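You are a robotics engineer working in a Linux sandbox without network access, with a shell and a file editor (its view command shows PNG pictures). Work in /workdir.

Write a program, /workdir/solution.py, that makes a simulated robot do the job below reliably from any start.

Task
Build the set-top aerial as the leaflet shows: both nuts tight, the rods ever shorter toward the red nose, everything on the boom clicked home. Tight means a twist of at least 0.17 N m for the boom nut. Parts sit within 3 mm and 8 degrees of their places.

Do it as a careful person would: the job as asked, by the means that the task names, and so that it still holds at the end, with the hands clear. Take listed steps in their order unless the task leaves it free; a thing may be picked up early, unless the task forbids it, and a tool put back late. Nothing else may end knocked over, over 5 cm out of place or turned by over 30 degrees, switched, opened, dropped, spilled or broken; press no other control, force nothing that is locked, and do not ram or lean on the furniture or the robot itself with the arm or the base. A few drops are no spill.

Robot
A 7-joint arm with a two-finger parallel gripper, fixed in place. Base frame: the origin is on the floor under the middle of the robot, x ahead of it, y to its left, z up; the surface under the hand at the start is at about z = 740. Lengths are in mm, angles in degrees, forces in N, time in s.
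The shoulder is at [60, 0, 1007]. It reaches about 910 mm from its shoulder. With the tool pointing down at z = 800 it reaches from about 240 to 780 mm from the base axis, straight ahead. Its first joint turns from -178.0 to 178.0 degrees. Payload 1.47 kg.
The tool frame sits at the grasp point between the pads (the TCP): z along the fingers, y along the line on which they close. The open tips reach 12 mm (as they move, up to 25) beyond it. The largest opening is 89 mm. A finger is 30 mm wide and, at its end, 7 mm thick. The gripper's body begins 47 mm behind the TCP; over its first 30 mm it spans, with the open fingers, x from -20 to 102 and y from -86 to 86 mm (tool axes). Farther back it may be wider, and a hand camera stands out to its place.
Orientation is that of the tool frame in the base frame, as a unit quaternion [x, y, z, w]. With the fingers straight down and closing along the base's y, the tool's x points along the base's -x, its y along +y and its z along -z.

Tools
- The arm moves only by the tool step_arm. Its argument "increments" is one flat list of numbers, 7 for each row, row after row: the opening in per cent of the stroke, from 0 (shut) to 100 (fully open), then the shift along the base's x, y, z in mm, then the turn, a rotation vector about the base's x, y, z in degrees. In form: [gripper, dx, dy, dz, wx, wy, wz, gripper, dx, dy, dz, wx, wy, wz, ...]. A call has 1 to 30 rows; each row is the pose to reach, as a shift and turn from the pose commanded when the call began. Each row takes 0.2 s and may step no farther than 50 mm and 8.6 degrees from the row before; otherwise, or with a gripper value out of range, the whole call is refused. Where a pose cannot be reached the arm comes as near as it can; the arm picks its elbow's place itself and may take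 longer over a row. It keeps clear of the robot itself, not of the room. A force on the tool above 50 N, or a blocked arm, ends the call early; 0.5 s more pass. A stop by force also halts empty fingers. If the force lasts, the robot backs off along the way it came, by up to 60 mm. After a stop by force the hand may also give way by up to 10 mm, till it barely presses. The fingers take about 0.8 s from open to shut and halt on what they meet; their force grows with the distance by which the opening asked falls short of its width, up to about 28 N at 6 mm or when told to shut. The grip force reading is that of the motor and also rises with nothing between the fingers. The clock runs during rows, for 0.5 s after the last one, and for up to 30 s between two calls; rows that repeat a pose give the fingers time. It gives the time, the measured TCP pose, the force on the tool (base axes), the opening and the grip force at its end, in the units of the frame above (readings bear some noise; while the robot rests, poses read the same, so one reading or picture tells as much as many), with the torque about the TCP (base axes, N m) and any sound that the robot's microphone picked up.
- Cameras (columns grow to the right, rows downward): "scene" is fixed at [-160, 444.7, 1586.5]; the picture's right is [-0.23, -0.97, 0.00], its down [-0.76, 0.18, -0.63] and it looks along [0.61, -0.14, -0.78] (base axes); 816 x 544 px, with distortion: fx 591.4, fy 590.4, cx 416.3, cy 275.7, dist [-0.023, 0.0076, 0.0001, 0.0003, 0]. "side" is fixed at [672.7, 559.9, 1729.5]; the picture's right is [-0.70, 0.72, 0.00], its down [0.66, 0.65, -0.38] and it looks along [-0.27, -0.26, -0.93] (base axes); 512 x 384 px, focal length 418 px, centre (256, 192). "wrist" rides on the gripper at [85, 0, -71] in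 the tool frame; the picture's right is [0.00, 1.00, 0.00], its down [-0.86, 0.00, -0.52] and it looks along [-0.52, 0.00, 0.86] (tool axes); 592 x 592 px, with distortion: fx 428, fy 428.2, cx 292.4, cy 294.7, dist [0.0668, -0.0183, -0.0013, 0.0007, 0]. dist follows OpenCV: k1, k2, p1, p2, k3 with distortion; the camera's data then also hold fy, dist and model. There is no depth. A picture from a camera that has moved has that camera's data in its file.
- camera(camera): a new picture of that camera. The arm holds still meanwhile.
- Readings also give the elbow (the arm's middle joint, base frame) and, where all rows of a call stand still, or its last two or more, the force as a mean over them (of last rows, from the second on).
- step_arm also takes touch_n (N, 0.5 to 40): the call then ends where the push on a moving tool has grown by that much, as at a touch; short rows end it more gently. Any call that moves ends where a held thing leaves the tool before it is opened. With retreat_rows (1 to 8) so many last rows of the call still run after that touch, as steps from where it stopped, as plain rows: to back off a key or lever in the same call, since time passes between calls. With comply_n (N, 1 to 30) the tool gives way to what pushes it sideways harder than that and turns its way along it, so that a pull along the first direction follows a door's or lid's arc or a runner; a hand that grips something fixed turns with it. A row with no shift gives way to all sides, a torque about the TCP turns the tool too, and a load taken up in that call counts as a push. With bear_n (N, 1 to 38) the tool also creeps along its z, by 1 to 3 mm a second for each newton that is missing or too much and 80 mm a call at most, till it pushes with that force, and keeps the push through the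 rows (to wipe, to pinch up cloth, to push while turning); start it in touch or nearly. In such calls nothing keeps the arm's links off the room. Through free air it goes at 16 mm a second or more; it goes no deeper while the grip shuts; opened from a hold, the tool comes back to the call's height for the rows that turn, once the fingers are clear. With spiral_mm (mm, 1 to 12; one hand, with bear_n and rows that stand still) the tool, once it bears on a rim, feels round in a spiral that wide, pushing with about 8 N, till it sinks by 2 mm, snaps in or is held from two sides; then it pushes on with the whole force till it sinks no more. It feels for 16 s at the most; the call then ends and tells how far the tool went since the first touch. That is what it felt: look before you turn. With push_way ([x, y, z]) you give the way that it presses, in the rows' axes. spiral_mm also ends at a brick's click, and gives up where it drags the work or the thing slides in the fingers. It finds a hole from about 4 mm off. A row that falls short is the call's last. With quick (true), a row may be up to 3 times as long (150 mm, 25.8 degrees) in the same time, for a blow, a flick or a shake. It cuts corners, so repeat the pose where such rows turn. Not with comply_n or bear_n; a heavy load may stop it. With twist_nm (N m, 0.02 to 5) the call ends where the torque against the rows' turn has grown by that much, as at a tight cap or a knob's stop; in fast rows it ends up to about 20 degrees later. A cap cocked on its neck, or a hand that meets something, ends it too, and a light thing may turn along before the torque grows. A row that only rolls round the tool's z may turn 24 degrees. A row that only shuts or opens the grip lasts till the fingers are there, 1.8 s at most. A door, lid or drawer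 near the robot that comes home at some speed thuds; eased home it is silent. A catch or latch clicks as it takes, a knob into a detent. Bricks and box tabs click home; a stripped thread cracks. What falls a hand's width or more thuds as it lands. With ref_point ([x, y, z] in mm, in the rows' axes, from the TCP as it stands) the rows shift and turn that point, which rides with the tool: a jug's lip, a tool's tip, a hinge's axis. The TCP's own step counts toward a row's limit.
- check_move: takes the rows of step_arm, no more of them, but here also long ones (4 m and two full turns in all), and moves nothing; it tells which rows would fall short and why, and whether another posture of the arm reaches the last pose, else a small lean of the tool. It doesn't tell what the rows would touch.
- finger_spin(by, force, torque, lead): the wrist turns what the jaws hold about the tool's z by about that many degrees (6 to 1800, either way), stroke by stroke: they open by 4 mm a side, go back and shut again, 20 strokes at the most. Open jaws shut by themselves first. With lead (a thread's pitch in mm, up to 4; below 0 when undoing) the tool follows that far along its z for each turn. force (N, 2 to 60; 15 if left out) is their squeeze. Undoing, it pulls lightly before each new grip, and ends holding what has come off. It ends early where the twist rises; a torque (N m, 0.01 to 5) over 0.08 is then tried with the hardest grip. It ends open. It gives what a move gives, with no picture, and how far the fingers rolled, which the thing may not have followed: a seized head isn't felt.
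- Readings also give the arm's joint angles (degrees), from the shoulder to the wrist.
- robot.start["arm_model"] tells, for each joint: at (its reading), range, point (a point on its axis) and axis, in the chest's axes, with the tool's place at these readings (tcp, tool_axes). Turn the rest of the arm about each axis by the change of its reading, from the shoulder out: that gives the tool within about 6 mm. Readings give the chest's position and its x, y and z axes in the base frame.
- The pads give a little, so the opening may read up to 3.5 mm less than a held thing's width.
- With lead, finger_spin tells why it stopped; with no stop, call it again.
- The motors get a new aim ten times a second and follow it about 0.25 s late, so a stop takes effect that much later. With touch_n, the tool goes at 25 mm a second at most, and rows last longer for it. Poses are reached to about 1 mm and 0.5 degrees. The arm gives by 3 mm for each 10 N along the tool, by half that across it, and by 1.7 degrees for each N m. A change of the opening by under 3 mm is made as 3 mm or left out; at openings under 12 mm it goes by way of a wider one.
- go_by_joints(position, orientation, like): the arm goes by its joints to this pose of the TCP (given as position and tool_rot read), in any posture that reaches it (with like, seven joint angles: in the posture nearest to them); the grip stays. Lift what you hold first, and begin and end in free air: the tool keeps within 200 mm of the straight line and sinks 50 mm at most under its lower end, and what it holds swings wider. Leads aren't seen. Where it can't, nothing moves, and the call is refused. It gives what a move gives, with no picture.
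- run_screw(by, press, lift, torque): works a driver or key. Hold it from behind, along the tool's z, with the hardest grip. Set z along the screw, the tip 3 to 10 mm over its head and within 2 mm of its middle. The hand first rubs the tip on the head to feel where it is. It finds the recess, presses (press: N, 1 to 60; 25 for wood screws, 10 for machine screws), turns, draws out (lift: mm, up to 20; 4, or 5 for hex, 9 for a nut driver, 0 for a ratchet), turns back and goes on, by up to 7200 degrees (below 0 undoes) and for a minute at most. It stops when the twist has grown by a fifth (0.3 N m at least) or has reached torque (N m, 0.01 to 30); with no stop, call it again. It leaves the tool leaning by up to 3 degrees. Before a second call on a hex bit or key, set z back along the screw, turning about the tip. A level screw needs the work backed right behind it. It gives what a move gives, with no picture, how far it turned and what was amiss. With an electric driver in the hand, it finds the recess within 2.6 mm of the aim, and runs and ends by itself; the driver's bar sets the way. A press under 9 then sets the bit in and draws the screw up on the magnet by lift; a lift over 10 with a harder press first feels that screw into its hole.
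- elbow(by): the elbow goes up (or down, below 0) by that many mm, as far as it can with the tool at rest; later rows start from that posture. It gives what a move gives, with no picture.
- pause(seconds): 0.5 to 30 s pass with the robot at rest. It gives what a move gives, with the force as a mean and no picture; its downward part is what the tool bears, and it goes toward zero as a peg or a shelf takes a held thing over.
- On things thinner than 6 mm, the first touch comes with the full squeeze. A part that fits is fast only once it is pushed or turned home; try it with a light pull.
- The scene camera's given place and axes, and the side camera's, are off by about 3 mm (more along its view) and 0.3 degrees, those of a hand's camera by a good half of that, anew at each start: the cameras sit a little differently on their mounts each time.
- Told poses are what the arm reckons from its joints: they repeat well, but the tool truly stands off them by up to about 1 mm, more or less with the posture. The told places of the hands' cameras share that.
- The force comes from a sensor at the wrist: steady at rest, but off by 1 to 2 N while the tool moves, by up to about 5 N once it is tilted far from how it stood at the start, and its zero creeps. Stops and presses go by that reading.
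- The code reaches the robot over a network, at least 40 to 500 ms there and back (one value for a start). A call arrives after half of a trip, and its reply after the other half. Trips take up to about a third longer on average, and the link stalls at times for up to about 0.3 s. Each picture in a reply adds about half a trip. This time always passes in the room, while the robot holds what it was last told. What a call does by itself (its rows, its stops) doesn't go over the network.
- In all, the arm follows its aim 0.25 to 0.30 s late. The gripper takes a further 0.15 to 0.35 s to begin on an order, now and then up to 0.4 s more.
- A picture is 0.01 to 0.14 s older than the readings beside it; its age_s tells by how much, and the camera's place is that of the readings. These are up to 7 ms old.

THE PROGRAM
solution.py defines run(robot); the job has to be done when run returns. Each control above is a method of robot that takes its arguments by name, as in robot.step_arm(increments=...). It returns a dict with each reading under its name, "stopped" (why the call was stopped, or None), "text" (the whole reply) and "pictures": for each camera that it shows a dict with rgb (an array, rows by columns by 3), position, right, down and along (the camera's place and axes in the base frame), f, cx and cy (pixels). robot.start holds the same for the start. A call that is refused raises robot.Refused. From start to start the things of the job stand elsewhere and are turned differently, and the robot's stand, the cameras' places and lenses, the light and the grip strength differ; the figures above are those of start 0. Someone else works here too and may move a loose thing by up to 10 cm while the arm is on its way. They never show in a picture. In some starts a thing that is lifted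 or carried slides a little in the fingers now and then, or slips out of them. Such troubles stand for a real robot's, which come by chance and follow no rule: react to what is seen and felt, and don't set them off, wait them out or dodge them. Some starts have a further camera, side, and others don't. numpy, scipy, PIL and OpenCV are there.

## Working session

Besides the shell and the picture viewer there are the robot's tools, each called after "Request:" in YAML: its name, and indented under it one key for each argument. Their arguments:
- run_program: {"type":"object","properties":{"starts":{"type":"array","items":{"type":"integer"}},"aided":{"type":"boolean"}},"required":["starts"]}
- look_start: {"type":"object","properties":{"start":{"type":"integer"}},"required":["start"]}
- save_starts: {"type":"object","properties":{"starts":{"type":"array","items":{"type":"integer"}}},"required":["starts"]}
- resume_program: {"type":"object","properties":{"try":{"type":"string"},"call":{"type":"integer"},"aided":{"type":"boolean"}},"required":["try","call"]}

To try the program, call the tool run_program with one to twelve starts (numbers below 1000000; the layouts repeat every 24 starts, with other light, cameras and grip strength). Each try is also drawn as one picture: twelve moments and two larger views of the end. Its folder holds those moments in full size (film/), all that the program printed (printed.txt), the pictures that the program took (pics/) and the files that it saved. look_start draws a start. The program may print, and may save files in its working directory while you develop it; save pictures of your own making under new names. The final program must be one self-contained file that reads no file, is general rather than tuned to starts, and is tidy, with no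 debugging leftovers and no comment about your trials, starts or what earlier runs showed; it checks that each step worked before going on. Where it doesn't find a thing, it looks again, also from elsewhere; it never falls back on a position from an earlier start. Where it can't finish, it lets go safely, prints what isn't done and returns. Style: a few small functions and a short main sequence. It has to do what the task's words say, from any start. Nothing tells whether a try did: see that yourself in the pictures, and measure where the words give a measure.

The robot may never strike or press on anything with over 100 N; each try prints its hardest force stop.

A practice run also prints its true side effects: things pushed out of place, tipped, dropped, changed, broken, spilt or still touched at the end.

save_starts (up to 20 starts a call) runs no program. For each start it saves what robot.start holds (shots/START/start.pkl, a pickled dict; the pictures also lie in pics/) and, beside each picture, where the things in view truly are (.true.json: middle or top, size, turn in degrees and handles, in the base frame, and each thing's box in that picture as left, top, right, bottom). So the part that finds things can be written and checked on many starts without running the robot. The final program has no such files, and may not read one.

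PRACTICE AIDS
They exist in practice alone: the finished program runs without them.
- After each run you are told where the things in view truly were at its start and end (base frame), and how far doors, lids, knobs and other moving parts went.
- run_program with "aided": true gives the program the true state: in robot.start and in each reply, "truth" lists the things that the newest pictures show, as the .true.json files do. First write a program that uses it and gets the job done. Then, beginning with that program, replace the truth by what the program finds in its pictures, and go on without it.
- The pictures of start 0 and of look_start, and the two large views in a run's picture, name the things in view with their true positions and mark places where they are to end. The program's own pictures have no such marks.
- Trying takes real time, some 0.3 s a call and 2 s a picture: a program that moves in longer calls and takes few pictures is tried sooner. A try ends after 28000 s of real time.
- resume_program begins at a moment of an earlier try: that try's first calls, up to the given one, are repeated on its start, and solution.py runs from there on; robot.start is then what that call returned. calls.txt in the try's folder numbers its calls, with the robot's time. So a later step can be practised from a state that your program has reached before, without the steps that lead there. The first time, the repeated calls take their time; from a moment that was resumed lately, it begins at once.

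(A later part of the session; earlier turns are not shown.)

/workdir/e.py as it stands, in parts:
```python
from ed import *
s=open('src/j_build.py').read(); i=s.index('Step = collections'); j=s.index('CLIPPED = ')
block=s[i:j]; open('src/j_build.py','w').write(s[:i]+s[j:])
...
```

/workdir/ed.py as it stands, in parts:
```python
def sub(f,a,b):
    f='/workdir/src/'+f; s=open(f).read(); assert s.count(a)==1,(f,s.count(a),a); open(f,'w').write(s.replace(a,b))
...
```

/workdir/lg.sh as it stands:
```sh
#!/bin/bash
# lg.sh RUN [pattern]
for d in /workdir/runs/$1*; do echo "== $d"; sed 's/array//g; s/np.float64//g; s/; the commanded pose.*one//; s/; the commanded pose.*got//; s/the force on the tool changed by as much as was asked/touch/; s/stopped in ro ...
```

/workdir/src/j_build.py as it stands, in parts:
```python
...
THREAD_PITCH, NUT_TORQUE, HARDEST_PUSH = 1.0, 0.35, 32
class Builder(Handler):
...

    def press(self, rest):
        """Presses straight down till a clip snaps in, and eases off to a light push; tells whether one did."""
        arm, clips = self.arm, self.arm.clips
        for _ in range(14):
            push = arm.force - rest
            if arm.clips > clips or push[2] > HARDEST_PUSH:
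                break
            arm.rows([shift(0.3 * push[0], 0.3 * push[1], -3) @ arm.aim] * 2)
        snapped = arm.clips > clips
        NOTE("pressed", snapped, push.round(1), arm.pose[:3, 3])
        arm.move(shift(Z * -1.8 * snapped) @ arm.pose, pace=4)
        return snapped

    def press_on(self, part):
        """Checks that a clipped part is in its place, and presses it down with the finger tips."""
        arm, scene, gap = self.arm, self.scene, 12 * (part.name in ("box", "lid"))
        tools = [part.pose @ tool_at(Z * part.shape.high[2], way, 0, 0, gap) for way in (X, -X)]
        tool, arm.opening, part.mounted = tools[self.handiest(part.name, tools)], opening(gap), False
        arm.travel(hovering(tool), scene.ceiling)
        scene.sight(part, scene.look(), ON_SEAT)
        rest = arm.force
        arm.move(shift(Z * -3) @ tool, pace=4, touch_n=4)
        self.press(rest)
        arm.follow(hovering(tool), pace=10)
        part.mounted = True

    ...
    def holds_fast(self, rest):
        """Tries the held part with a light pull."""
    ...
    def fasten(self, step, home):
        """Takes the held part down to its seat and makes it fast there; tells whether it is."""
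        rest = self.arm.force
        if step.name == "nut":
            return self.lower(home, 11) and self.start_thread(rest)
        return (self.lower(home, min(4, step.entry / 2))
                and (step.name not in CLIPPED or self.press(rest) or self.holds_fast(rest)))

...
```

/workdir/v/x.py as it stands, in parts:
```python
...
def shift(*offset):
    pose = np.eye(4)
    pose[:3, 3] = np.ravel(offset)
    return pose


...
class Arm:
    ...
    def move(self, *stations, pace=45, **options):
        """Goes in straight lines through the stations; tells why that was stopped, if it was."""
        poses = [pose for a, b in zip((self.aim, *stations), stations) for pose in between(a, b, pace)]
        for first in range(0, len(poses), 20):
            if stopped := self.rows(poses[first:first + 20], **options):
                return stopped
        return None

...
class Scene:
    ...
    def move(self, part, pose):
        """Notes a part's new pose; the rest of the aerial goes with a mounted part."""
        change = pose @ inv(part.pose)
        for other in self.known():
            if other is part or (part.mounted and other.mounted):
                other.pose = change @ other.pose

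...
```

Request:
run_program:
  starts: [141,142,143,144,145,147,148,149]
  aided: true

```text
start 141: the program ran to its end; ended at 1462 s after 605 calls; force stops 0; side effects: none; picture: runs/049_start141/film.png
truly, at the start (base frame, mm): aerial boom middle [332.0, 258.0, 763.0], turned -45.0 degrees; boom pillar middle [292.0, 462.0, 768.0], turned 59.0 degrees; boom pillar middle [329.0, 374.0, 768.0], turned -171.0 degrees; boom nut middle [612.0, 355.0, 754.0], turned 107.0 degrees; boom nut middle [529.0, 224.0, 754.0], turned 151.0 degrees; aerial rod middle [612.0, 173.0, 760.0], turned -45.0 degrees; aerial rod middle [271.0, 514.0, 760.0], turned -45.0 degrees; aerial rod middle [665.0, 120.0, 760.0], turned -45.0 degrees; aerial rod middle [217.0, 568.0, 760.0], turned -45.0 degrees; aerial rod middle [585.0, 200.0, 760.0], turned -45.0 degrees; aerial rod middle [156.0, 568.0, 757.0], turned 130.0 degrees; aerial rod middle [244.0, 541.0, 760.0], turned -45.0 degrees; aerial rod middle [638.0, 147.0, 760.0], turned -45.0 degrees; twin-rod reflector middle [470.0, 463.0, 779.0], turned 45.0 degrees; terminal box middle [357.0, 322.0, 764.0], turned -45.0 degrees; terminal box lid middle [397.0, 282.0, 755.0], turned -45.0 degrees
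truly, at the end (base frame, mm): aerial boom middle [436.0, 363.0, 809.0], turned -45.0 degrees; boom pillar middle [514.0, 287.0, 782.0], turned 31.0 degrees; boom pillar middle [355.0, 442.0, 782.0], turned -168.0 degrees; boom nut middle [355.0, 442.0, 822.0], turned 80.0 degrees; boom nut middle [513.0, 287.0, 822.0], turned 116.0 degrees; aerial rod middle [377.0, 421.0, 818.0], turned -45.0 degrees; aerial rod middle [400.0, 398.0, 818.0], turned -45.0 degrees; aerial rod middle [423.0, 376.0, 818.0], turned -44.0 degrees; aerial rod middle [446.0, 354.0, 818.0], turned -45.0 degrees; aerial rod middle [468.0, 331.0, 818.0], turned -45.0 degrees; aerial rod middle [491.0, 309.0, 818.0], turned 135.0 degrees; aerial rod middle [537.0, 264.0, 818.0], turned -44.0 degrees; aerial rod middle [559.0, 241.0, 818.0], turned -45.0 degrees; twin-rod reflector middle [310.0, 487.0, 837.0], turned -44.0 degrees; terminal box middle [333.0, 464.0, 822.0], turned -44.0 degrees; terminal box lid middle [333.0, 464.0, 839.0], turned -45.0 degrees
The aerial is built.

start 142: the program ran to its end; ended at 1322 s after 619 calls; force stops 0; side effects: none; picture: runs/049_start142/film.png
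truly, at the start (base frame, mm): aerial boom middle [373.0, 230.0, 763.0], turned 133.0 degrees; boom pillar middle [341.0, 460.0, 768.0], turned 64.0 degrees; boom pillar middle [370.0, 307.0, 768.0], turned -170.0 degrees; boom nut middle [568.0, 113.0, 754.0], turned -166.0 degrees; boom nut middle [516.0, 163.0, 754.0], turned -45.0 degrees; aerial rod middle [647.0, 138.0, 760.0], turned -45.0 degrees; aerial rod middle [306.0, 479.0, 760.0], turned -45.0 degrees; aerial rod middle [701.0, 84.0, 760.0], turned -45.0 degrees; aerial rod middle [252.0, 533.0, 760.0], turned -45.0 degrees; aerial rod middle [636.0, 223.0, 757.0], turned 131.0 degrees; aerial rod middle [183.0, 587.0, 750.0], turned -159.0 degrees; aerial rod middle [279.0, 506.0, 760.0], turned -45.0 degrees; aerial rod middle [674.0, 111.0, 760.0], turned -45.0 degrees; twin-rod reflector middle [505.0, 428.0, 779.0], turned 45.0 degrees; terminal box middle [289.0, 229.0, 755.0], turned -135.0 degrees; terminal box lid middle [433.0, 246.0, 755.0], turned -45.0 degrees
truly, at the end (base frame, mm): aerial boom middle [471.0, 327.0, 809.0], turned -45.0 degrees; boom pillar middle [548.0, 249.0, 782.0], turned 28.0 degrees; boom pillar middle [392.0, 408.0, 782.0], turned -172.0 degrees; boom nut middle [392.0, 407.0, 822.0], turned 168.0 degrees; boom nut middle [548.0, 250.0, 822.0], turned -81.0 degrees; aerial rod middle [413.0, 386.0, 818.0], turned -45.0 degrees; aerial rod middle [436.0, 364.0, 818.0], turned 135.0 degrees; aerial rod middle [458.0, 341.0, 818.0], turned -45.0 degrees; aerial rod middle [481.0, 318.0, 818.0], turned -45.0 degrees; aerial rod middle [503.0, 295.0, 818.0], turned -45.0 degrees; aerial rod middle [525.0, 272.0, 818.0], turned -45.0 degrees; aerial rod middle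 [570.0, 227.0, 818.0], turned -45.0 degrees; aerial rod middle [593.0, 204.0, 818.0], turned -45.0 degrees; twin-rod reflector middle [347.0, 454.0, 837.0], turned 134.0 degrees; terminal box middle [370.0, 431.0, 822.0], turned 135.0 degrees; terminal box lid middle [370.0, 431.0, 839.0], turned -46.0 degrees
The aerial is built.

start 143: the program ran to its end; ended at 1062 s after 474 calls; force stops 0; side effects: none; picture: runs/049_start143/film.png
truly, at the start (base frame, mm): aerial boom middle [367.0, 223.0, 763.0], turned -45.0 degrees; boom pillar middle [365.0, 599.0, 768.0], turned -35.0 degrees; boom pillar middle [344.0, 304.0, 768.0], turned 81.0 degrees; boom nut middle [693.0, 266.0, 754.0], turned 154.0 degrees; boom nut middle [617.0, 291.0, 754.0], turned -175.0 degrees; aerial rod middle [647.0, 138.0, 760.0], turned -45.0 degrees; aerial rod middle [306.0, 479.0, 760.0], turned -45.0 degrees; aerial rod middle [701.0, 84.0, 760.0], turned -45.0 degrees; aerial rod middle [252.0, 533.0, 760.0], turned -45.0 degrees; aerial rod middle [620.0, 165.0, 760.0], turned -45.0 degrees; aerial rod middle [225.0, 559.0, 760.0], turned -45.0 degrees; aerial rod middle [279.0, 506.0, 760.0], turned -45.0 degrees; aerial rod middle [674.0, 111.0, 760.0], turned -45.0 degrees; twin-rod reflector middle [505.0, 428.0, 779.0], turned 45.0 degrees; terminal box middle [392.0, 287.0, 764.0], turned -45.0 degrees; terminal box lid middle [515.0, 61.0, 755.0], turned -37.0 degrees
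truly, at the end (base frame, mm): aerial boom middle [472.0, 329.0, 809.0], turned -45.0 degrees; boom pillar middle [392.0, 408.0, 782.0], turned -46.0 degrees; boom pillar middle [549.0, 251.0, 782.0], turned 63.0 degrees; boom nut middle [549.0, 251.0, 822.0], turned 165.0 degrees; boom nut middle [392.0, 408.0, 822.0], turned -146.0 degrees; aerial rod middle [413.0, 387.0, 818.0], turned -45.0 degrees; aerial rod middle [436.0, 364.0, 818.0], turned 135.0 degrees; aerial rod middle [459.0, 342.0, 818.0], turned -45.0 degrees; aerial rod middle [481.0, 319.0, 818.0], turned -45.0 degrees; aerial rod middle [504.0, 297.0, 818.0], turned -45.0 degrees; aerial rod middle [527.0, 274.0, 818.0], turned -45.0 degrees; aerial rod middle [572.0, 229.0, 818.0], turned -45.0 degrees; aerial rod middle [595.0, 207.0, 818.0], turned -45.0 degrees; twin-rod reflector middle [346.0, 453.0, 837.0], turned 136.0 degrees; terminal box middle [369.0, 431.0, 822.0], turned -45.0 degrees; terminal box lid middle [369.0, 431.0, 839.0], turned -45.0 degrees
The aerial is built.

start 144: the program ran to its end; ended at 1357 s after 593 calls; force stops 0; side effects: none; picture: runs/049_start144/film.png
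truly, at the start (base frame, mm): aerial boom middle [358.0, 275.0, 763.0], turned -45.0 degrees; boom pillar middle [261.0, 426.0, 768.0], turned 43.0 degrees; boom pillar middle [324.0, 404.0, 768.0], turned 44.0 degrees; boom nut middle [642.0, 367.0, 754.0], turned -160.0 degrees; boom nut middle [438.0, 264.0, 754.0], turned -132.0 degrees; aerial rod middle [647.0, 209.0, 760.0], turned -45.0 degrees; aerial rod middle [306.0, 550.0, 760.0], turned -45.0 degrees; aerial rod middle [701.0, 155.0, 760.0], turned -45.0 degrees; aerial rod middle [252.0, 603.0, 760.0], turned -45.0 degrees; aerial rod middle [594.0, 242.0, 757.0], turned -57.0 degrees; aerial rod middle [225.0, 630.0, 760.0], turned -45.0 degrees; aerial rod middle [279.0, 576.0, 760.0], turned -45.0 degrees; aerial rod middle [674.0, 182.0, 760.0], turned -45.0 degrees; twin-rod reflector middle [505.0, 499.0, 779.0], turned 45.0 degrees; terminal box middle [307.0, 493.0, 760.0], turned -138.0 degrees; terminal box lid middle [433.0, 317.0, 755.0], turned -45.0 degrees
truly, at the end (base frame, mm): aerial boom middle [472.0, 399.0, 809.0], turned -45.0 degrees; boom pillar middle [549.0, 322.0, 782.0], turned 15.0 degrees; boom pillar middle [392.0, 479.0, 782.0], turned 52.0 degrees; boom nut middle [392.0, 479.0, 822.0], turned 169.0 degrees; boom nut middle [549.0, 322.0, 822.0], turned -142.0 degrees; aerial rod middle [413.0, 458.0, 818.0], turned -45.0 degrees; aerial rod middle [436.0, 436.0, 818.0], turned -45.0 degrees; aerial rod middle [459.0, 413.0, 818.0], turned -45.0 degrees; aerial rod middle [481.0, 390.0, 818.0], turned -45.0 degrees; aerial rod middle [504.0, 368.0, 818.0], turned 135.0 degrees; aerial rod middle [527.0, 345.0, 818.0], turned -45.0 degrees; aerial rod middle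 [572.0, 300.0, 818.0], turned -45.0 degrees; aerial rod middle [595.0, 277.0, 818.0], turned -45.0 degrees; twin-rod reflector middle [347.0, 524.0, 837.0], turned -45.0 degrees; terminal box middle [369.0, 502.0, 822.0], turned 135.0 degrees; terminal box lid middle [369.0, 502.0, 839.0], turned -46.0 degrees
The aerial is built.

start 145: the program ran to its end; ended at 1274 s after 589 calls; force stops 0; side effects: none; picture: runs/049_start145/film.png
truly, at the start (base frame, mm): aerial boom middle [402.0, 329.0, 763.0], turned -45.0 degrees; boom pillar middle [225.0, 518.0, 768.0], turned -100.0 degrees; boom pillar middle [401.0, 439.0, 768.0], turned -20.0 degrees; boom nut middle [511.0, 295.0, 754.0], turned -10.0 degrees; boom nut middle [732.0, 368.0, 754.0], turned 52.0 degrees; aerial rod middle [682.0, 244.0, 760.0], turned -45.0 degrees; aerial rod middle [341.0, 585.0, 760.0], turned -45.0 degrees; aerial rod middle [736.0, 191.0, 760.0], turned -45.0 degrees; aerial rod middle [288.0, 639.0, 760.0], turned -45.0 degrees; aerial rod middle [655.0, 271.0, 760.0], turned -45.0 degrees; aerial rod middle [185.0, 593.0, 757.0], turned -43.0 degrees; aerial rod middle [314.0, 612.0, 760.0], turned -45.0 degrees; aerial rod middle [709.0, 217.0, 760.0], turned -45.0 degrees; twin-rod reflector middle [541.0, 534.0, 779.0], turned 45.0 degrees; terminal box middle [438.0, 226.0, 758.0], turned -108.0 degrees; terminal box lid middle [468.0, 352.0, 755.0], turned -45.0 degrees
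truly, at the end (base frame, mm): aerial boom middle [507.0, 435.0, 809.0], turned -45.0 degrees; boom pillar middle [584.0, 358.0, 782.0], turned -150.0 degrees; boom pillar middle [427.0, 515.0, 782.0], turned -24.0 degrees; boom nut middle [427.0, 514.0, 822.0], turned -37.0 degrees; boom nut middle [584.0, 357.0, 822.0], turned -34.0 degrees; aerial rod middle [448.0, 494.0, 818.0], turned -45.0 degrees; aerial rod middle [471.0, 471.0, 818.0], turned 136.0 degrees; aerial rod middle [494.0, 449.0, 818.0], turned -45.0 degrees; aerial rod middle [516.0, 426.0, 818.0], turned -45.0 degrees; aerial rod middle [539.0, 403.0, 818.0], turned -45.0 degrees; aerial rod middle [562.0, 381.0, 818.0], turned 136.0 degrees; aerial rod middle [607.0, 336.0, 818.0], turned -44.0 degrees; aerial rod middle [630.0, 313.0, 818.0], turned -45.0 degrees; twin-rod reflector middle [382.0, 560.0, 837.0], turned -44.0 degrees; terminal box middle [404.0, 537.0, 822.0], turned -45.0 degrees; terminal box lid middle [404.0, 537.0, 839.0], turned -44.0 degrees
The aerial is built.

start 147: the program ran to its end; ended at 1709 s after 692 calls; force stops 0; side effects: none; picture: runs/049_start147/film.png
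truly, at the start (base frame, mm): aerial boom middle [367.0, 294.0, 763.0], turned -45.0 degrees; boom pillar middle [319.0, 504.0, 768.0], turned -118.0 degrees; boom pillar middle [331.0, 446.0, 768.0], turned -59.0 degrees; boom nut middle [423.0, 185.0, 754.0], turned -59.0 degrees; boom nut middle [516.0, 234.0, 754.0], turned -45.0 degrees; aerial rod middle [647.0, 209.0, 760.0], turned -45.0 degrees; aerial rod middle [306.0, 550.0, 760.0], turned -45.0 degrees; aerial rod middle [726.0, 123.0, 754.0], turned -32.0 degrees; aerial rod middle [252.0, 603.0, 760.0], turned -45.0 degrees; aerial rod middle [620.0, 236.0, 760.0], turned -45.0 degrees; aerial rod middle [160.0, 589.0, 757.0], turned 147.0 degrees; aerial rod middle [279.0, 576.0, 760.0], turned -45.0 degrees; aerial rod middle [674.0, 182.0, 760.0], turned -45.0 degrees; twin-rod reflector middle [514.0, 499.0, 779.0], turned 50.0 degrees; terminal box middle [377.0, 543.0, 760.0], turned 114.0 degrees; terminal box lid middle [612.0, 292.0, 755.0], turned -38.0 degrees
truly, at the end (base frame, mm): aerial boom middle [472.0, 399.0, 809.0], turned -45.0 degrees; boom pillar middle [549.0, 321.0, 782.0], turned -147.0 degrees; boom pillar middle [392.0, 479.0, 782.0], turned -63.0 degrees; boom nut middle [548.0, 321.0, 822.0], turned 39.0 degrees; boom nut middle [392.0, 479.0, 822.0], turned -74.0 degrees; aerial rod middle [413.0, 458.0, 818.0], turned -45.0 degrees; aerial rod middle [436.0, 435.0, 818.0], turned -45.0 degrees; aerial rod middle [458.0, 413.0, 818.0], turned -46.0 degrees; aerial rod middle [481.0, 390.0, 818.0], turned -45.0 degrees; aerial rod middle [503.0, 367.0, 818.0], turned -46.0 degrees; aerial rod middle [526.0, 344.0, 818.0], turned 135.0 degrees; aerial rod middle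 [571.0, 299.0, 818.0], turned -45.0 degrees; aerial rod middle [594.0, 276.0, 818.0], turned -46.0 degrees; twin-rod reflector middle [347.0, 525.0, 837.0], turned 135.0 degrees; terminal box middle [370.0, 502.0, 822.0], turned 135.0 degrees; terminal box lid middle [370.0, 502.0, 839.0], turned 134.0 degrees
The aerial is built.

start 148: the program ran to its end; ended at 1418 s after 547 calls; force stops 0; side effects: none; picture: runs/049_start148/film.png
truly, at the start (base frame, mm): aerial boom middle [402.0, 329.0, 763.0], turned -45.0 degrees; boom pillar middle [316.0, 490.0, 768.0], turned 180.0 degrees; boom pillar middle [409.0, 567.0, 768.0], turned 57.0 degrees; boom nut middle [699.0, 370.0, 754.0], turned -58.0 degrees; boom nut middle [561.0, 241.0, 754.0], turned 121.0 degrees; aerial rod middle [682.0, 244.0, 760.0], turned -45.0 degrees; aerial rod middle [342.0, 585.0, 760.0], turned -45.0 degrees; aerial rod middle [736.0, 190.0, 760.0], turned -45.0 degrees; aerial rod middle [288.0, 639.0, 760.0], turned -45.0 degrees; aerial rod middle [655.0, 271.0, 760.0], turned -45.0 degrees; aerial rod middle [261.0, 665.0, 760.0], turned -45.0 degrees; aerial rod middle [315.0, 612.0, 760.0], turned -45.0 degrees; aerial rod middle [709.0, 217.0, 760.0], turned -45.0 degrees; twin-rod reflector middle [541.0, 534.0, 779.0], turned 45.0 degrees; terminal box middle [329.0, 319.0, 754.0], turned -135.0 degrees; terminal box lid middle [468.0, 352.0, 755.0], turned -45.0 degrees
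truly, at the end (base frame, mm): aerial boom middle [508.0, 434.0, 809.0], turned -45.0 degrees; boom pillar middle [428.0, 513.0, 782.0], turned 164.0 degrees; boom pillar middle [585.0, 357.0, 782.0], turned 29.0 degrees; boom nut middle [585.0, 357.0, 822.0], turned -147.0 degrees; boom nut middle [428.0, 514.0, 822.0], turned 107.0 degrees; aerial rod middle [449.0, 493.0, 818.0], turned -45.0 degrees; aerial rod middle [472.0, 470.0, 818.0], turned -45.0 degrees; aerial rod middle [495.0, 447.0, 818.0], turned -45.0 degrees; aerial rod middle [517.0, 425.0, 818.0], turned -45.0 degrees; aerial rod middle [540.0, 402.0, 818.0], turned -45.0 degrees; aerial rod middle [562.0, 379.0, 818.0], turned -45.0 degrees; aerial rod middle [608.0, 334.0, 818.0], turned -45.0 degrees; aerial rod middle [630.0, 311.0, 818.0], turned -45.0 degrees; twin-rod reflector middle [383.0, 559.0, 837.0], turned -46.0 degrees; terminal box middle [406.0, 536.0, 822.0], turned 135.0 degrees; terminal box lid middle [406.0, 536.0, 839.0], turned -46.0 degrees
The aerial is built.

start 149: the program ran to its end; ended at 1376 s after 654 calls; force stops 0; side effects: none; picture: runs/049_start149/film.png
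truly, at the start (base frame, mm): aerial boom middle [402.0, 329.0, 763.0], turned -45.0 degrees; boom pillar middle [367.0, 543.0, 768.0], turned -131.0 degrees; boom pillar middle [428.0, 225.0, 760.0], turned 155.0 degrees; boom nut middle [509.0, 311.0, 754.0], turned -45.0 degrees; boom nut middle [551.0, 269.0, 754.0], turned -45.0 degrees; aerial rod middle [682.0, 244.0, 760.0], turned -45.0 degrees; aerial rod middle [311.0, 555.0, 757.0], turned -44.0 degrees; aerial rod middle [736.0, 191.0, 760.0], turned -45.0 degrees; aerial rod middle [288.0, 639.0, 760.0], turned -45.0 degrees; aerial rod middle [655.0, 271.0, 760.0], turned -45.0 degrees; aerial rod middle [220.0, 678.0, 753.0], turned 135.0 degrees; aerial rod middle [314.0, 612.0, 760.0], turned -45.0 degrees; aerial rod middle [709.0, 217.0, 760.0], turned -45.0 degrees; twin-rod reflector middle [541.0, 534.0, 779.0], turned 45.0 degrees; terminal box middle [411.0, 381.0, 760.0], turned -135.0 degrees; terminal box lid middle [468.0, 352.0, 755.0], turned -45.0 degrees
truly, at the end (base frame, mm): aerial boom middle [507.0, 435.0, 809.0], turned -45.0 degrees; boom pillar middle [427.0, 514.0, 782.0], turned -144.0 degrees; boom pillar middle [583.0, 357.0, 782.0], turned 162.0 degrees; boom nut middle [428.0, 514.0, 822.0], turned -72.0 degrees; boom nut middle [584.0, 356.0, 822.0], turned -70.0 degrees; aerial rod middle [448.0, 494.0, 818.0], turned -45.0 degrees; aerial rod middle [471.0, 471.0, 818.0], turned -45.0 degrees; aerial rod middle [493.0, 448.0, 818.0], turned -45.0 degrees; aerial rod middle [516.0, 425.0, 818.0], turned -45.0 degrees; aerial rod middle [538.0, 403.0, 818.0], turned -45.0 degrees; aerial rod middle [561.0, 380.0, 818.0], turned 135.0 degrees; aerial rod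 middle [606.0, 334.0, 818.0], turned -45.0 degrees; aerial rod middle [628.0, 312.0, 818.0], turned -45.0 degrees; twin-rod reflector middle [382.0, 561.0, 837.0], turned -45.0 degrees; terminal box middle [405.0, 538.0, 822.0], turned 135.0 degrees; terminal box lid middle [405.0, 538.0, 839.0], turned -45.0 degrees
The aerial is built.
```

```bash
cd /workdir && ./lg.sh 049 "resync|SETBACK|no way|secure|trail|pop|Trace|detect.*NONE|shove|thud|met |pressed False|pull False" 130; cat runs/049*/log.txt | grep " spin " | sed 's/.*spin//' | cut -c1-110 | sort | uniq -c | sort -rn | head -40
```

```text
== /workdir/runs/049_start141
[33|13] resync [1.5 -1.9 0.2] [0. 0.1 -0.2] [0.7 0.2 0.9]
[34|14] resync still [0.5 -1.6 0.3]
[284|116] resync [0.9 -2.2 -0.3] [-0.1 -0.1 0.3] [-0.2 0.2 0. ]
[285|117] resync still [1. -1.8 0.3]
[961|328] pressed False [-1.2 -2.8 35.4] [399.8 398.2 842. ]
 <329 step_arm> pop [399.7, 398.0, 842.2] [-1.0, 0.1, -0.3] [0.0, -0.17, -0.01] 18.0 
[967|332] pull False [-0.1 -0.1 -0.3] 2.699999999999932
 <352 step_arm> pop [399.4, 397.5, 880.4] [-1.0, 0.0, -1.1] [0.01, -0.16, -0.01] 22.0 
[1011|353] secure rod 240 4
[1030|366] pressed False [-2.3 -3.4 35.4] [399.2 398.2 854.6]
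[1034|368] secure rod 260 4
[1242|486] SETBACK rod 160 the hand was stopped on its way row 17: the held thing left the tool
== /workdir/runs/049_start142
[461|150] SETBACK nut the fingers missed it None
[811|273] pressed False [-2.2 -1.8 32.3] [368.1 429.1 864.3]
 <274 step_arm> pop [368.7, 428.3, 868.5] [-0.1, 0.0, -0.2] [0.11, -0.06, 0.01] 24.0 
[817|278] pull False [0. 0.1 -0.3] 3.2999999999999545
[820|281] resync [0.7 -1.2 3.5] [0. 0. -0.4] [0.1 -0.5 -0.2]
[821|282] resync still [0.6 -1.3 3.6]
[1142|502] SETBACK rod 160 the fingers missed it None
== /workdir/runs/049_start143
[785|270] pressed False [-2.7 -3.9 33.8] [412.4 386.6 846.4]
== /workdir/runs/049_start144
[753|235] SETBACK lid something lies in the way None
[813|271] pressed False [-1.3 -2.1 33.6] [369.2 500.2 864.4]
[988|375] SETBACK rod 220 something lies in the way None
[1057|417] SETBACK rod 200 something lies in the way None
[1125|457] SETBACK rod 180 something lies in the way None
== /workdir/runs/049_start145
[1206|537] resync [-1.2 1.5 1.1] [-0. -0.3 -0.1] [0.8 0.7 1.1]
[1207|538] resync still [-1.3 1.6 1.6]
== /workdir/runs/049_start147
[224|82] SETBACK pillar something lies in the way None
[590|186] SETBACK nut something lies in the way None
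[666|218] SETBACK nut something lies in the way None
[991|318] pressed False [-2.4 -3.7 33.5] [368.2 500.9 864.1]
[1190|428] resync [-0.9 0.5 -2.3] [0.1 0.1 0.1] [-0.1 1.8 -0.9]
[1191|429] resync still [-0.6 -0.3 -0.9]
[1484|579] SETBACK rod 160 the hand was stopped on its way None
== /workdir/runs/049_start148
[38|15] resync [-1.9 1.1 -0.8] [-0.2 0.4 -0.1] [-0.1 0.1 -0.2]
[40|16] resync still [-0.8 0.7 -0.5]
[1200|426] SETBACK rod 180 the rod 180 is not where it should be None
[1248|447] resync [-0.1 -0.3 -2.6] [-0.1 0.2 0.3] [-0.4 -0.7 -0.7]
[1249|448] resync still [0.4 -0.3 -0.6]
== /workdir/runs/049_start149
[714|229] SETBACK lid something lies in the way None
[1166|520] SETBACK rod 160 the rod 160 is not where it should be None
      1  900.0 None [584.6, 356.3, 845.0]
      1  900.0 None [584.5, 357.6, 846.8]
      1  900.0 None [584.2, 355.9, 845.2]
      1  900.0 None [584.1, 357.6, 845.6]
      1  900.0 None [583.7, 355.5, 845.9]
      1  900.0 None [583.2, 355.6, 846.2]
      1  900.0 None [548.6, 250.7, 845.1]
      1  900.0 None [548.5, 321.4, 845.4]
      1  900.0 None [548.4, 251.1, 844.4]
      1  900.0 None [548.3, 320.6, 844.8]
      1  900.0 None [547.9, 250.3, 845.2]
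      1  900.0 None [547.8, 320.7, 846.7]
      1  900.0 None [547.7, 248.9, 846.3]
      1  900.0 None [547.5, 321.2, 844.6]
      1  900.0 None [513.1, 286.7, 846.3]
      1  900.0 None [512.7, 286.1, 846.6]
      1  900.0 None [428.1, 513.7, 845.9]
      1  900.0 None [427.6, 513.7, 845.5]
      1  900.0 None [427.2, 513.2, 845.2]
      1  900.0 None [427.2, 512.9, 844.6]
      1  900.0 None [426.7, 514.4, 845.2]
      1  900.0 None [426.7, 514.1, 845.6]
      1  900.0 None [392.0, 407.6, 845.6]
      1  900.0 None [391.5, 407.7, 844.5]
      1  900.0 None [391.4, 408.2, 845.5]
      1  900.0 None [391.3, 478.1, 845.2]
      1  900.0 None [391.3, 407.8, 845.3]
      1  900.0 None [391.1, 477.6, 845.8]
      1  900.0 None [391.0, 478.3, 846.0]
      1  900.0 None [391.0, 478.0, 845.5]
      1  900.0 None [354.7, 441.7, 844.9]
      1  900.0 None [354.1, 441.7, 844.4]
      1  90.0 the twist at the wrist rose to the torque asked for [548.5, 249.5, 848.6]
      1  82.0 the twist at the wrist rose to the torque asked for [584.2, 357.4, 847.6]
      1  157.0 the twist at the wrist rose to the torque asked for [391.5, 477.5, 846.4]
      1  145.0 the twist at the wrist rose to the torque asked for [354.2, 441.6, 847.7]
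      1  133.0 the twist at the wrist rose to the torque asked for [548.8, 250.9, 846.9]
      1  131.0 the twist at the wrist rose to the torque asked for [392.5, 407.2, 848.2]
      1  127.0 the twist at the wrist rose to the torque asked for [392.0, 407.4, 847.7]
      1  122.0 the twist at the wrist rose to the torque asked for [583.7, 356.5, 847.0]
```

```bash
cd /workdir && ./lg.sh 049_start141 "." 150 | sed -n '/\[9[3-5][0-9]|/,/\[10[6-9][0-9]|/p' | head -50; ./lg.sh 049_start142 "." 150 | grep -E "^\[(79|8[0-4])[0-9]\||<2[678][0-9] " ; sed -n '322,385p' runs/049_start141/calls.txt | awk '{printf "%s %s|", $1,$2}'
```

```text
[930|311] hold rod 240 firm (0.72, ([-0.76, 0.03, -0.1 ]), ([0. , -0.1, -0. ])) (0.75, ([0.16, 0.03, -1.09]), ([0. , 0.2, -0. ]))
[930|311] sight boom 0.63 [0.28 -0.26 0. ] [0. 0. -0.14]
[933|312] miss [0.82 -0.75 0. -0.05 -0.1 0.12]
[936|314] lowered 5.1 [-0.32 -0.12] [-1.5 -1.8 0.8]
[938|315] lowered 4.6 [-0.39 0.09] [-0.8 -0.8 -0.2]
 <316 step_arm> snap [399.7, 398.0, 849.5] [-0.36, -1.61, 6.49] [-0.21, -0.12, 0.0] 18.0 row 5: it sank and bears again, or is held from two sides
[945|316] spiral row 5: it sank and bears again, or is held from two sides [-0.7, -1.3, -1.3]
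[946|317] lowered -0.4 [-1.61 1.28] [-0.4 0.8 -0.1]
[961|328] pressed False [-1.2 -2.8 35.4] [399.8 398.2 842. ]
 <329 step_arm> pop [399.7, 398.0, 842.2] [-1.0, 0.1, -0.3] [0.0, -0.17, -0.01] 18.0 
[967|332] pull False [-0.1 -0.1 -0.3] 2.699999999999932
[975|338] hold rod 240 slid (0.26, ([-0.14, 0.36, -0.01]), ([0., -0., -0.])) (0.74, ([-0.71, 0.08, -8.61]), ([0. , -3.6, 0. ]))
[975|338] sight boom 0.64 [0.05 0.23 0. ] [0. 0. 0.01]
[977|340] hold rod 240 firm (0.76, ([0.02, -0. , -0.02]), ([0., -0., 0.])) (0.77, ([0.2, -0. , -0.2]), ([0., 0., 0.]))
[977|340] sight boom 0.59 [0.06 -0.21 0. ] [0. 0. -0.03]
[980|341] miss [0.09 0.23 0. -0.18 0.22 0.06]
[982|342] lowered 6.1 [0.3 0.1] [-0.9 0. -0.3]
[983|343] lowered 6.1 [0.16 -0.04] [-1.3 -0.3 0. ]
[999|344] spiral row 5: it sank and bears again, or is held from two sides [0.6, -1.7, -4.1]
[1000|345] lowered 1.9 [-0.68 1.65] [-1. 0. -0.2]
 <349 step_arm> snap [399.5, 397.6, 842.0] [-2.5, -1.6, 15.6] [-0.4, -0.04, 0.02] 18.0 
[1005|349] pressed True [-1.3 -1.3 16.4] [399.5 397.6 842. ]
[1007|350] home rod 240 [-0.41 1.3 -0.69]
 <352 step_arm> pop [399.4, 397.5, 880.4] [-1.0, 0.0, -1.1] [0.01, -0.16, -0.01] 22.0 
[1011|353] sight rod 240 0.84 [0.4 0.03 0.33] [-0.01 0.13 -0.54]
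[1011|353] done rod 240 4
[1011|353] secure rod 240 4
[1015|357] sight rod 240 0.92 [0.56 0.2 0.63] [0.03 -0.09 -0.52]
[1030|366] pressed False [-2.3 -3.4 35.4] [399.2 398.2 854.6]
[1034|368] secure rod 260 4
[1038|372] sight rod 260 0.9 [0.43 -0.15 1.31] [0.05 -0.08 -0.62]
 <377 step_arm> snap [375.2, 422.0, 854.6] [-3.6, -2.6, 16.0] [-0.26, 0.02, 0.02] 0.0 
[1047|377] pressed True [-2.5 -2.7 16.9] [375.2 422. 854.6]
[1058|383] sight rod 220 0.89 [-0.28 0.32 0. ] [-0. 0. 0.07]
[1058|383] clutter 0
[1064|386] gripped rod 220 18.0 18 [0.4 -0.4 0.3]
[791|255] gripped lid 24.0 24 [-0.1 -1.1 -0.3]
[796|260] hold lid firm (0.67, ([0.2 , -0.37, 0.01]), ([-0., -0., -0.])) (0.64, ([0.46, 0.01, -0.47]), ([-0. , 2.6, -0. ]))
[796|260] sight box 0.7 [-0.31 0.18 0. ] [-0. 0. -0.73]
[798|261] miss [-0.56 0.6 0. 0.02 0.25 -0.02]
 <263 step_arm> snap [368.3, 429.3, 865.3] [1.1, 3.2, -4.8] [0.2, 0.01, 0.04] 24.0 row 5: touch
[800|263] lowered 1.3 [-0.11 -0.67] [1.1 3.2 -4.8]
[811|273] pressed False [-2.2 -1.8 32.3] [368.1 429.1 864.3]
 <274 step_arm> pop [368.7, 428.3, 868.5] [-0.1, 0.0, -0.2] [0.11, -0.06, 0.01] 24.0 
[817|278] pull False [0. 0.1 -0.3] 3.2999999999999545
[820|281] resync [0.7 -1.2 3.5] [0. 0. -0.4] [0.1 -0.5 -0.2]
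[821|282] resync still [0.6 -1.3 3.6]
[823|285] hold lid firm (0.51, ([-0.82, 0.08, -0.03]), ([-0., -0., 0.])) (0.52, ([-0.55, 0.04, -0.32]), ([-0. , 0.3, 0. ]))
[823|285] sight box 0.32 [0.08 -0.78 -0. ] [-0. -0. 0.21]
[825|286] miss [-0.43 -0.96 0. 0.05 -0.11 0.05]
[827|288] lowered 4.7 [0.63 -0.03] [1.5 1.5 -0.6]
[828|289] lowered 1.7 [0.26 -0.8 ] [0.5 0.2 0.8]
[834|295] pressed True [-2.9 -2.8 24. ] [368.4 429.3 863.6]
[836|296] home lid [-0.31 -1.22 0.25]
[839|299] sight lid 0.88 [-0.81 -0.21 -1.06] [-0.03 0.56 -0.16]
[839|299] done lid 2
[839|299] rearrange rod 240 u-219 v17 z18 tilt0 > 0 lean 15 15 ((17.6), (24.6)) [-0. 15. 30.] [-2. -93. 748.]
322 952.9|323 954.2|324 955.6|325 956.9|326 958.2|327 959.5|328 960.9|329 963.2|330 964.5|331 965.8|332 967.2|333 968.3|334 971.3|335 972.4|336 973.7|337 974.9|338 975.3|339 976.9|340 977.3|341 979.7|342 981.5|343 982.9|344 998.7|345 1000.1|346 1001.4|347 1002.7|348 1004.0|349 1005.3|350 1006.8|351 1009.2|352 1010.9|353 1011.3|354 1013.2|355 1014.3|356 1015.4|357 1015.8|358 1019.4|359 1020.7|360 1022.0|361 1023.3|362 1024.7|363 1026.0|364 1027.3|365 1028.6|366 1030.0|367 1032.3|368 1034.2|369 1035.3|370 1036.6|371 1037.7|372 1038.1|373 1041.6|374 1042.9|375 1044.2|376 1045.6|377 1046.9|378 1048.4|379 1050.3|380 1052.2|381 1055.9|382 1058.0|383 1058.4|384 1060.4|385 1062.3|
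```

```bash
cd /workdir && python3 - <<'E'
from ed import *
sub('j_build.py','''    def press(self, rest):
        """Presses straight down till a clip snaps in, and eases off to a light push; tells whether one did."""
        arm, clips = self.arm, self.arm.clips
        for _ in range(14):
            push = arm.force - rest
            if arm.clips > clips or push[2] > HARDEST_PUSH:
''','''    def press(self, rest, clips):
        """Presses straight down till one more clip has snapped in, then eases off; tells whether one has."""
        arm = self.arm
        for _ in range(14):
            push = arm.force - rest
            if push[2] > (1 if arm.clips > clips else HARDEST_PUSH):
''')
sub('j_build.py','''        rest = arm.force
        arm.move(shift(Z * -3) @ tool, pace=4, touch_n=4)
        self.press(rest)
''','''        rest, clips = arm.force, arm.clips
        arm.move(shift(Z * -3) @ tool, pace=4, touch_n=4)
        self.press(rest, clips)
''')
sub('j_build.py','''        rest = self.arm.force
        if step.name == "nut":''','''        rest, clips = self.arm.force, self.arm.clips
        if step.name == "nut":''')
sub('j_build.py','self.press(rest) or self.holds_fast(rest)','self.press(rest, clips) or self.holds_fast(rest)')
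E
python3 build.py v/x.py; ./lg.sh 049_start147 "." 170 | grep -E "^\[1(4[2-9]|5[0-6])[0-9]\||<5[5-9][0-9] "; sed -n '570,585p' runs/049_start147/calls.txt | awk '{printf "%s %s %s|", $1,$2,$4}'; echo; cat runs/0{39,42,49}*/log.txt | grep "pressed True" | sed 's/.*True *\[//; s/\].*//' | awk '{print int($3/3)*3}' | sort -n | uniq -c
```

```text
long match_edges 40
2092 lines; 0 over 120
[1423|547] gripped rod 180 18.0 18 [0.4 -0.4 -0.3]
[1434|554] hold rod 180 firm (0.63, ([0.51, 0.35, -0.18]), ([0., -0., -0.])) (0.7, ([0.42, 0.29, -0.61]), ([-0. , -0.4, 0. ]))
[1434|554] sight boom 0.62 [-0.17 0.2 0.01] [0. 0. -0.25]
[1437|555] miss [-0.17 0.52 0. 0.02 -0.02 -0.1 ]
[1439|556] lowered 5.2 [0.54 0.27] [0.5 1. -0.2]
[1441|557] lowered 1.2 [0.54 0.41] [0.2 1.3 0.9]
 <561 step_arm> snap [502.2, 366.4, 849.1] [-3.4, -2.5, 17.3] [-0.19, 0.11, 0.0] 18.0 
[1446|561] pressed True [-2.8 -3.2 17.1] [502.2 366.4 849.1]
[1448|562] home rod 180 [0.82 0.7 -0.08]
[1452|565] sight rod 180 0.78 [0.93 -0.25 0.66] [-0.17 0.16 -0.3 ]
[1452|565] done rod 180 8
[1452|565] rearrange rod 160 u-357 v-62 z9 tilt90 > 8 lean 30 52 (6.8, 19.8) [-19. -34. 29.] [-304. -105. 749.]
[1466|571] sight rod 160 0.78 [0.87 0.16 0. ] [0. -0. 0.05]
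[1466|571] clutter 0
[1472|574] gripped rod 160 6.8 6.8 [-0.4 0.6 0.2]
[1484|579] SETBACK rod 160 the hand was stopped on its way None
[1496|583] set down rod 160 [-0.1 0.8 -0.6] row 5: touch
[1520|593] detect rod 160 0.6 True u-357 v-62 z9 tilt90
[1520|593] rearrange rod 160 u-357 v-62 z9 tilt90 > 8 lean 30 52 (6.8, 19.8) [-19. -34. 29.] [-304. -105. 749.]
[1532|597] sight rod 160 0.74 [0.38 -0.07 0. ] [0. -0. 0.23]
[1532|597] clutter 0
[1538|600] gripped rod 160 6.8 6.8 [-0. 0.1 0.9]
[1556|607] set down rod 160 [-0.3 0.5 0.4] row 4: touch
570 1465.9 step_arm|571 1466.3 camera|572 1468.4 step_arm|573 1470.3 step_arm|574 1472.4 step_arm|575 1473.6 step_arm|576 1475.6 step_arm|577 1477.0 step_arm|578 1482.2 step_arm|579 1484.3 step_arm|580 1486.0 step_arm|581 1490.7 step_arm|582 1493.6 step_arm|583 1495.6 step_arm|584 1497.5 step_arm|585 1499.4 step_arm|
      9 9
     14 12
    116 15
     37 18
     12 21
      6 24
      1 27
```

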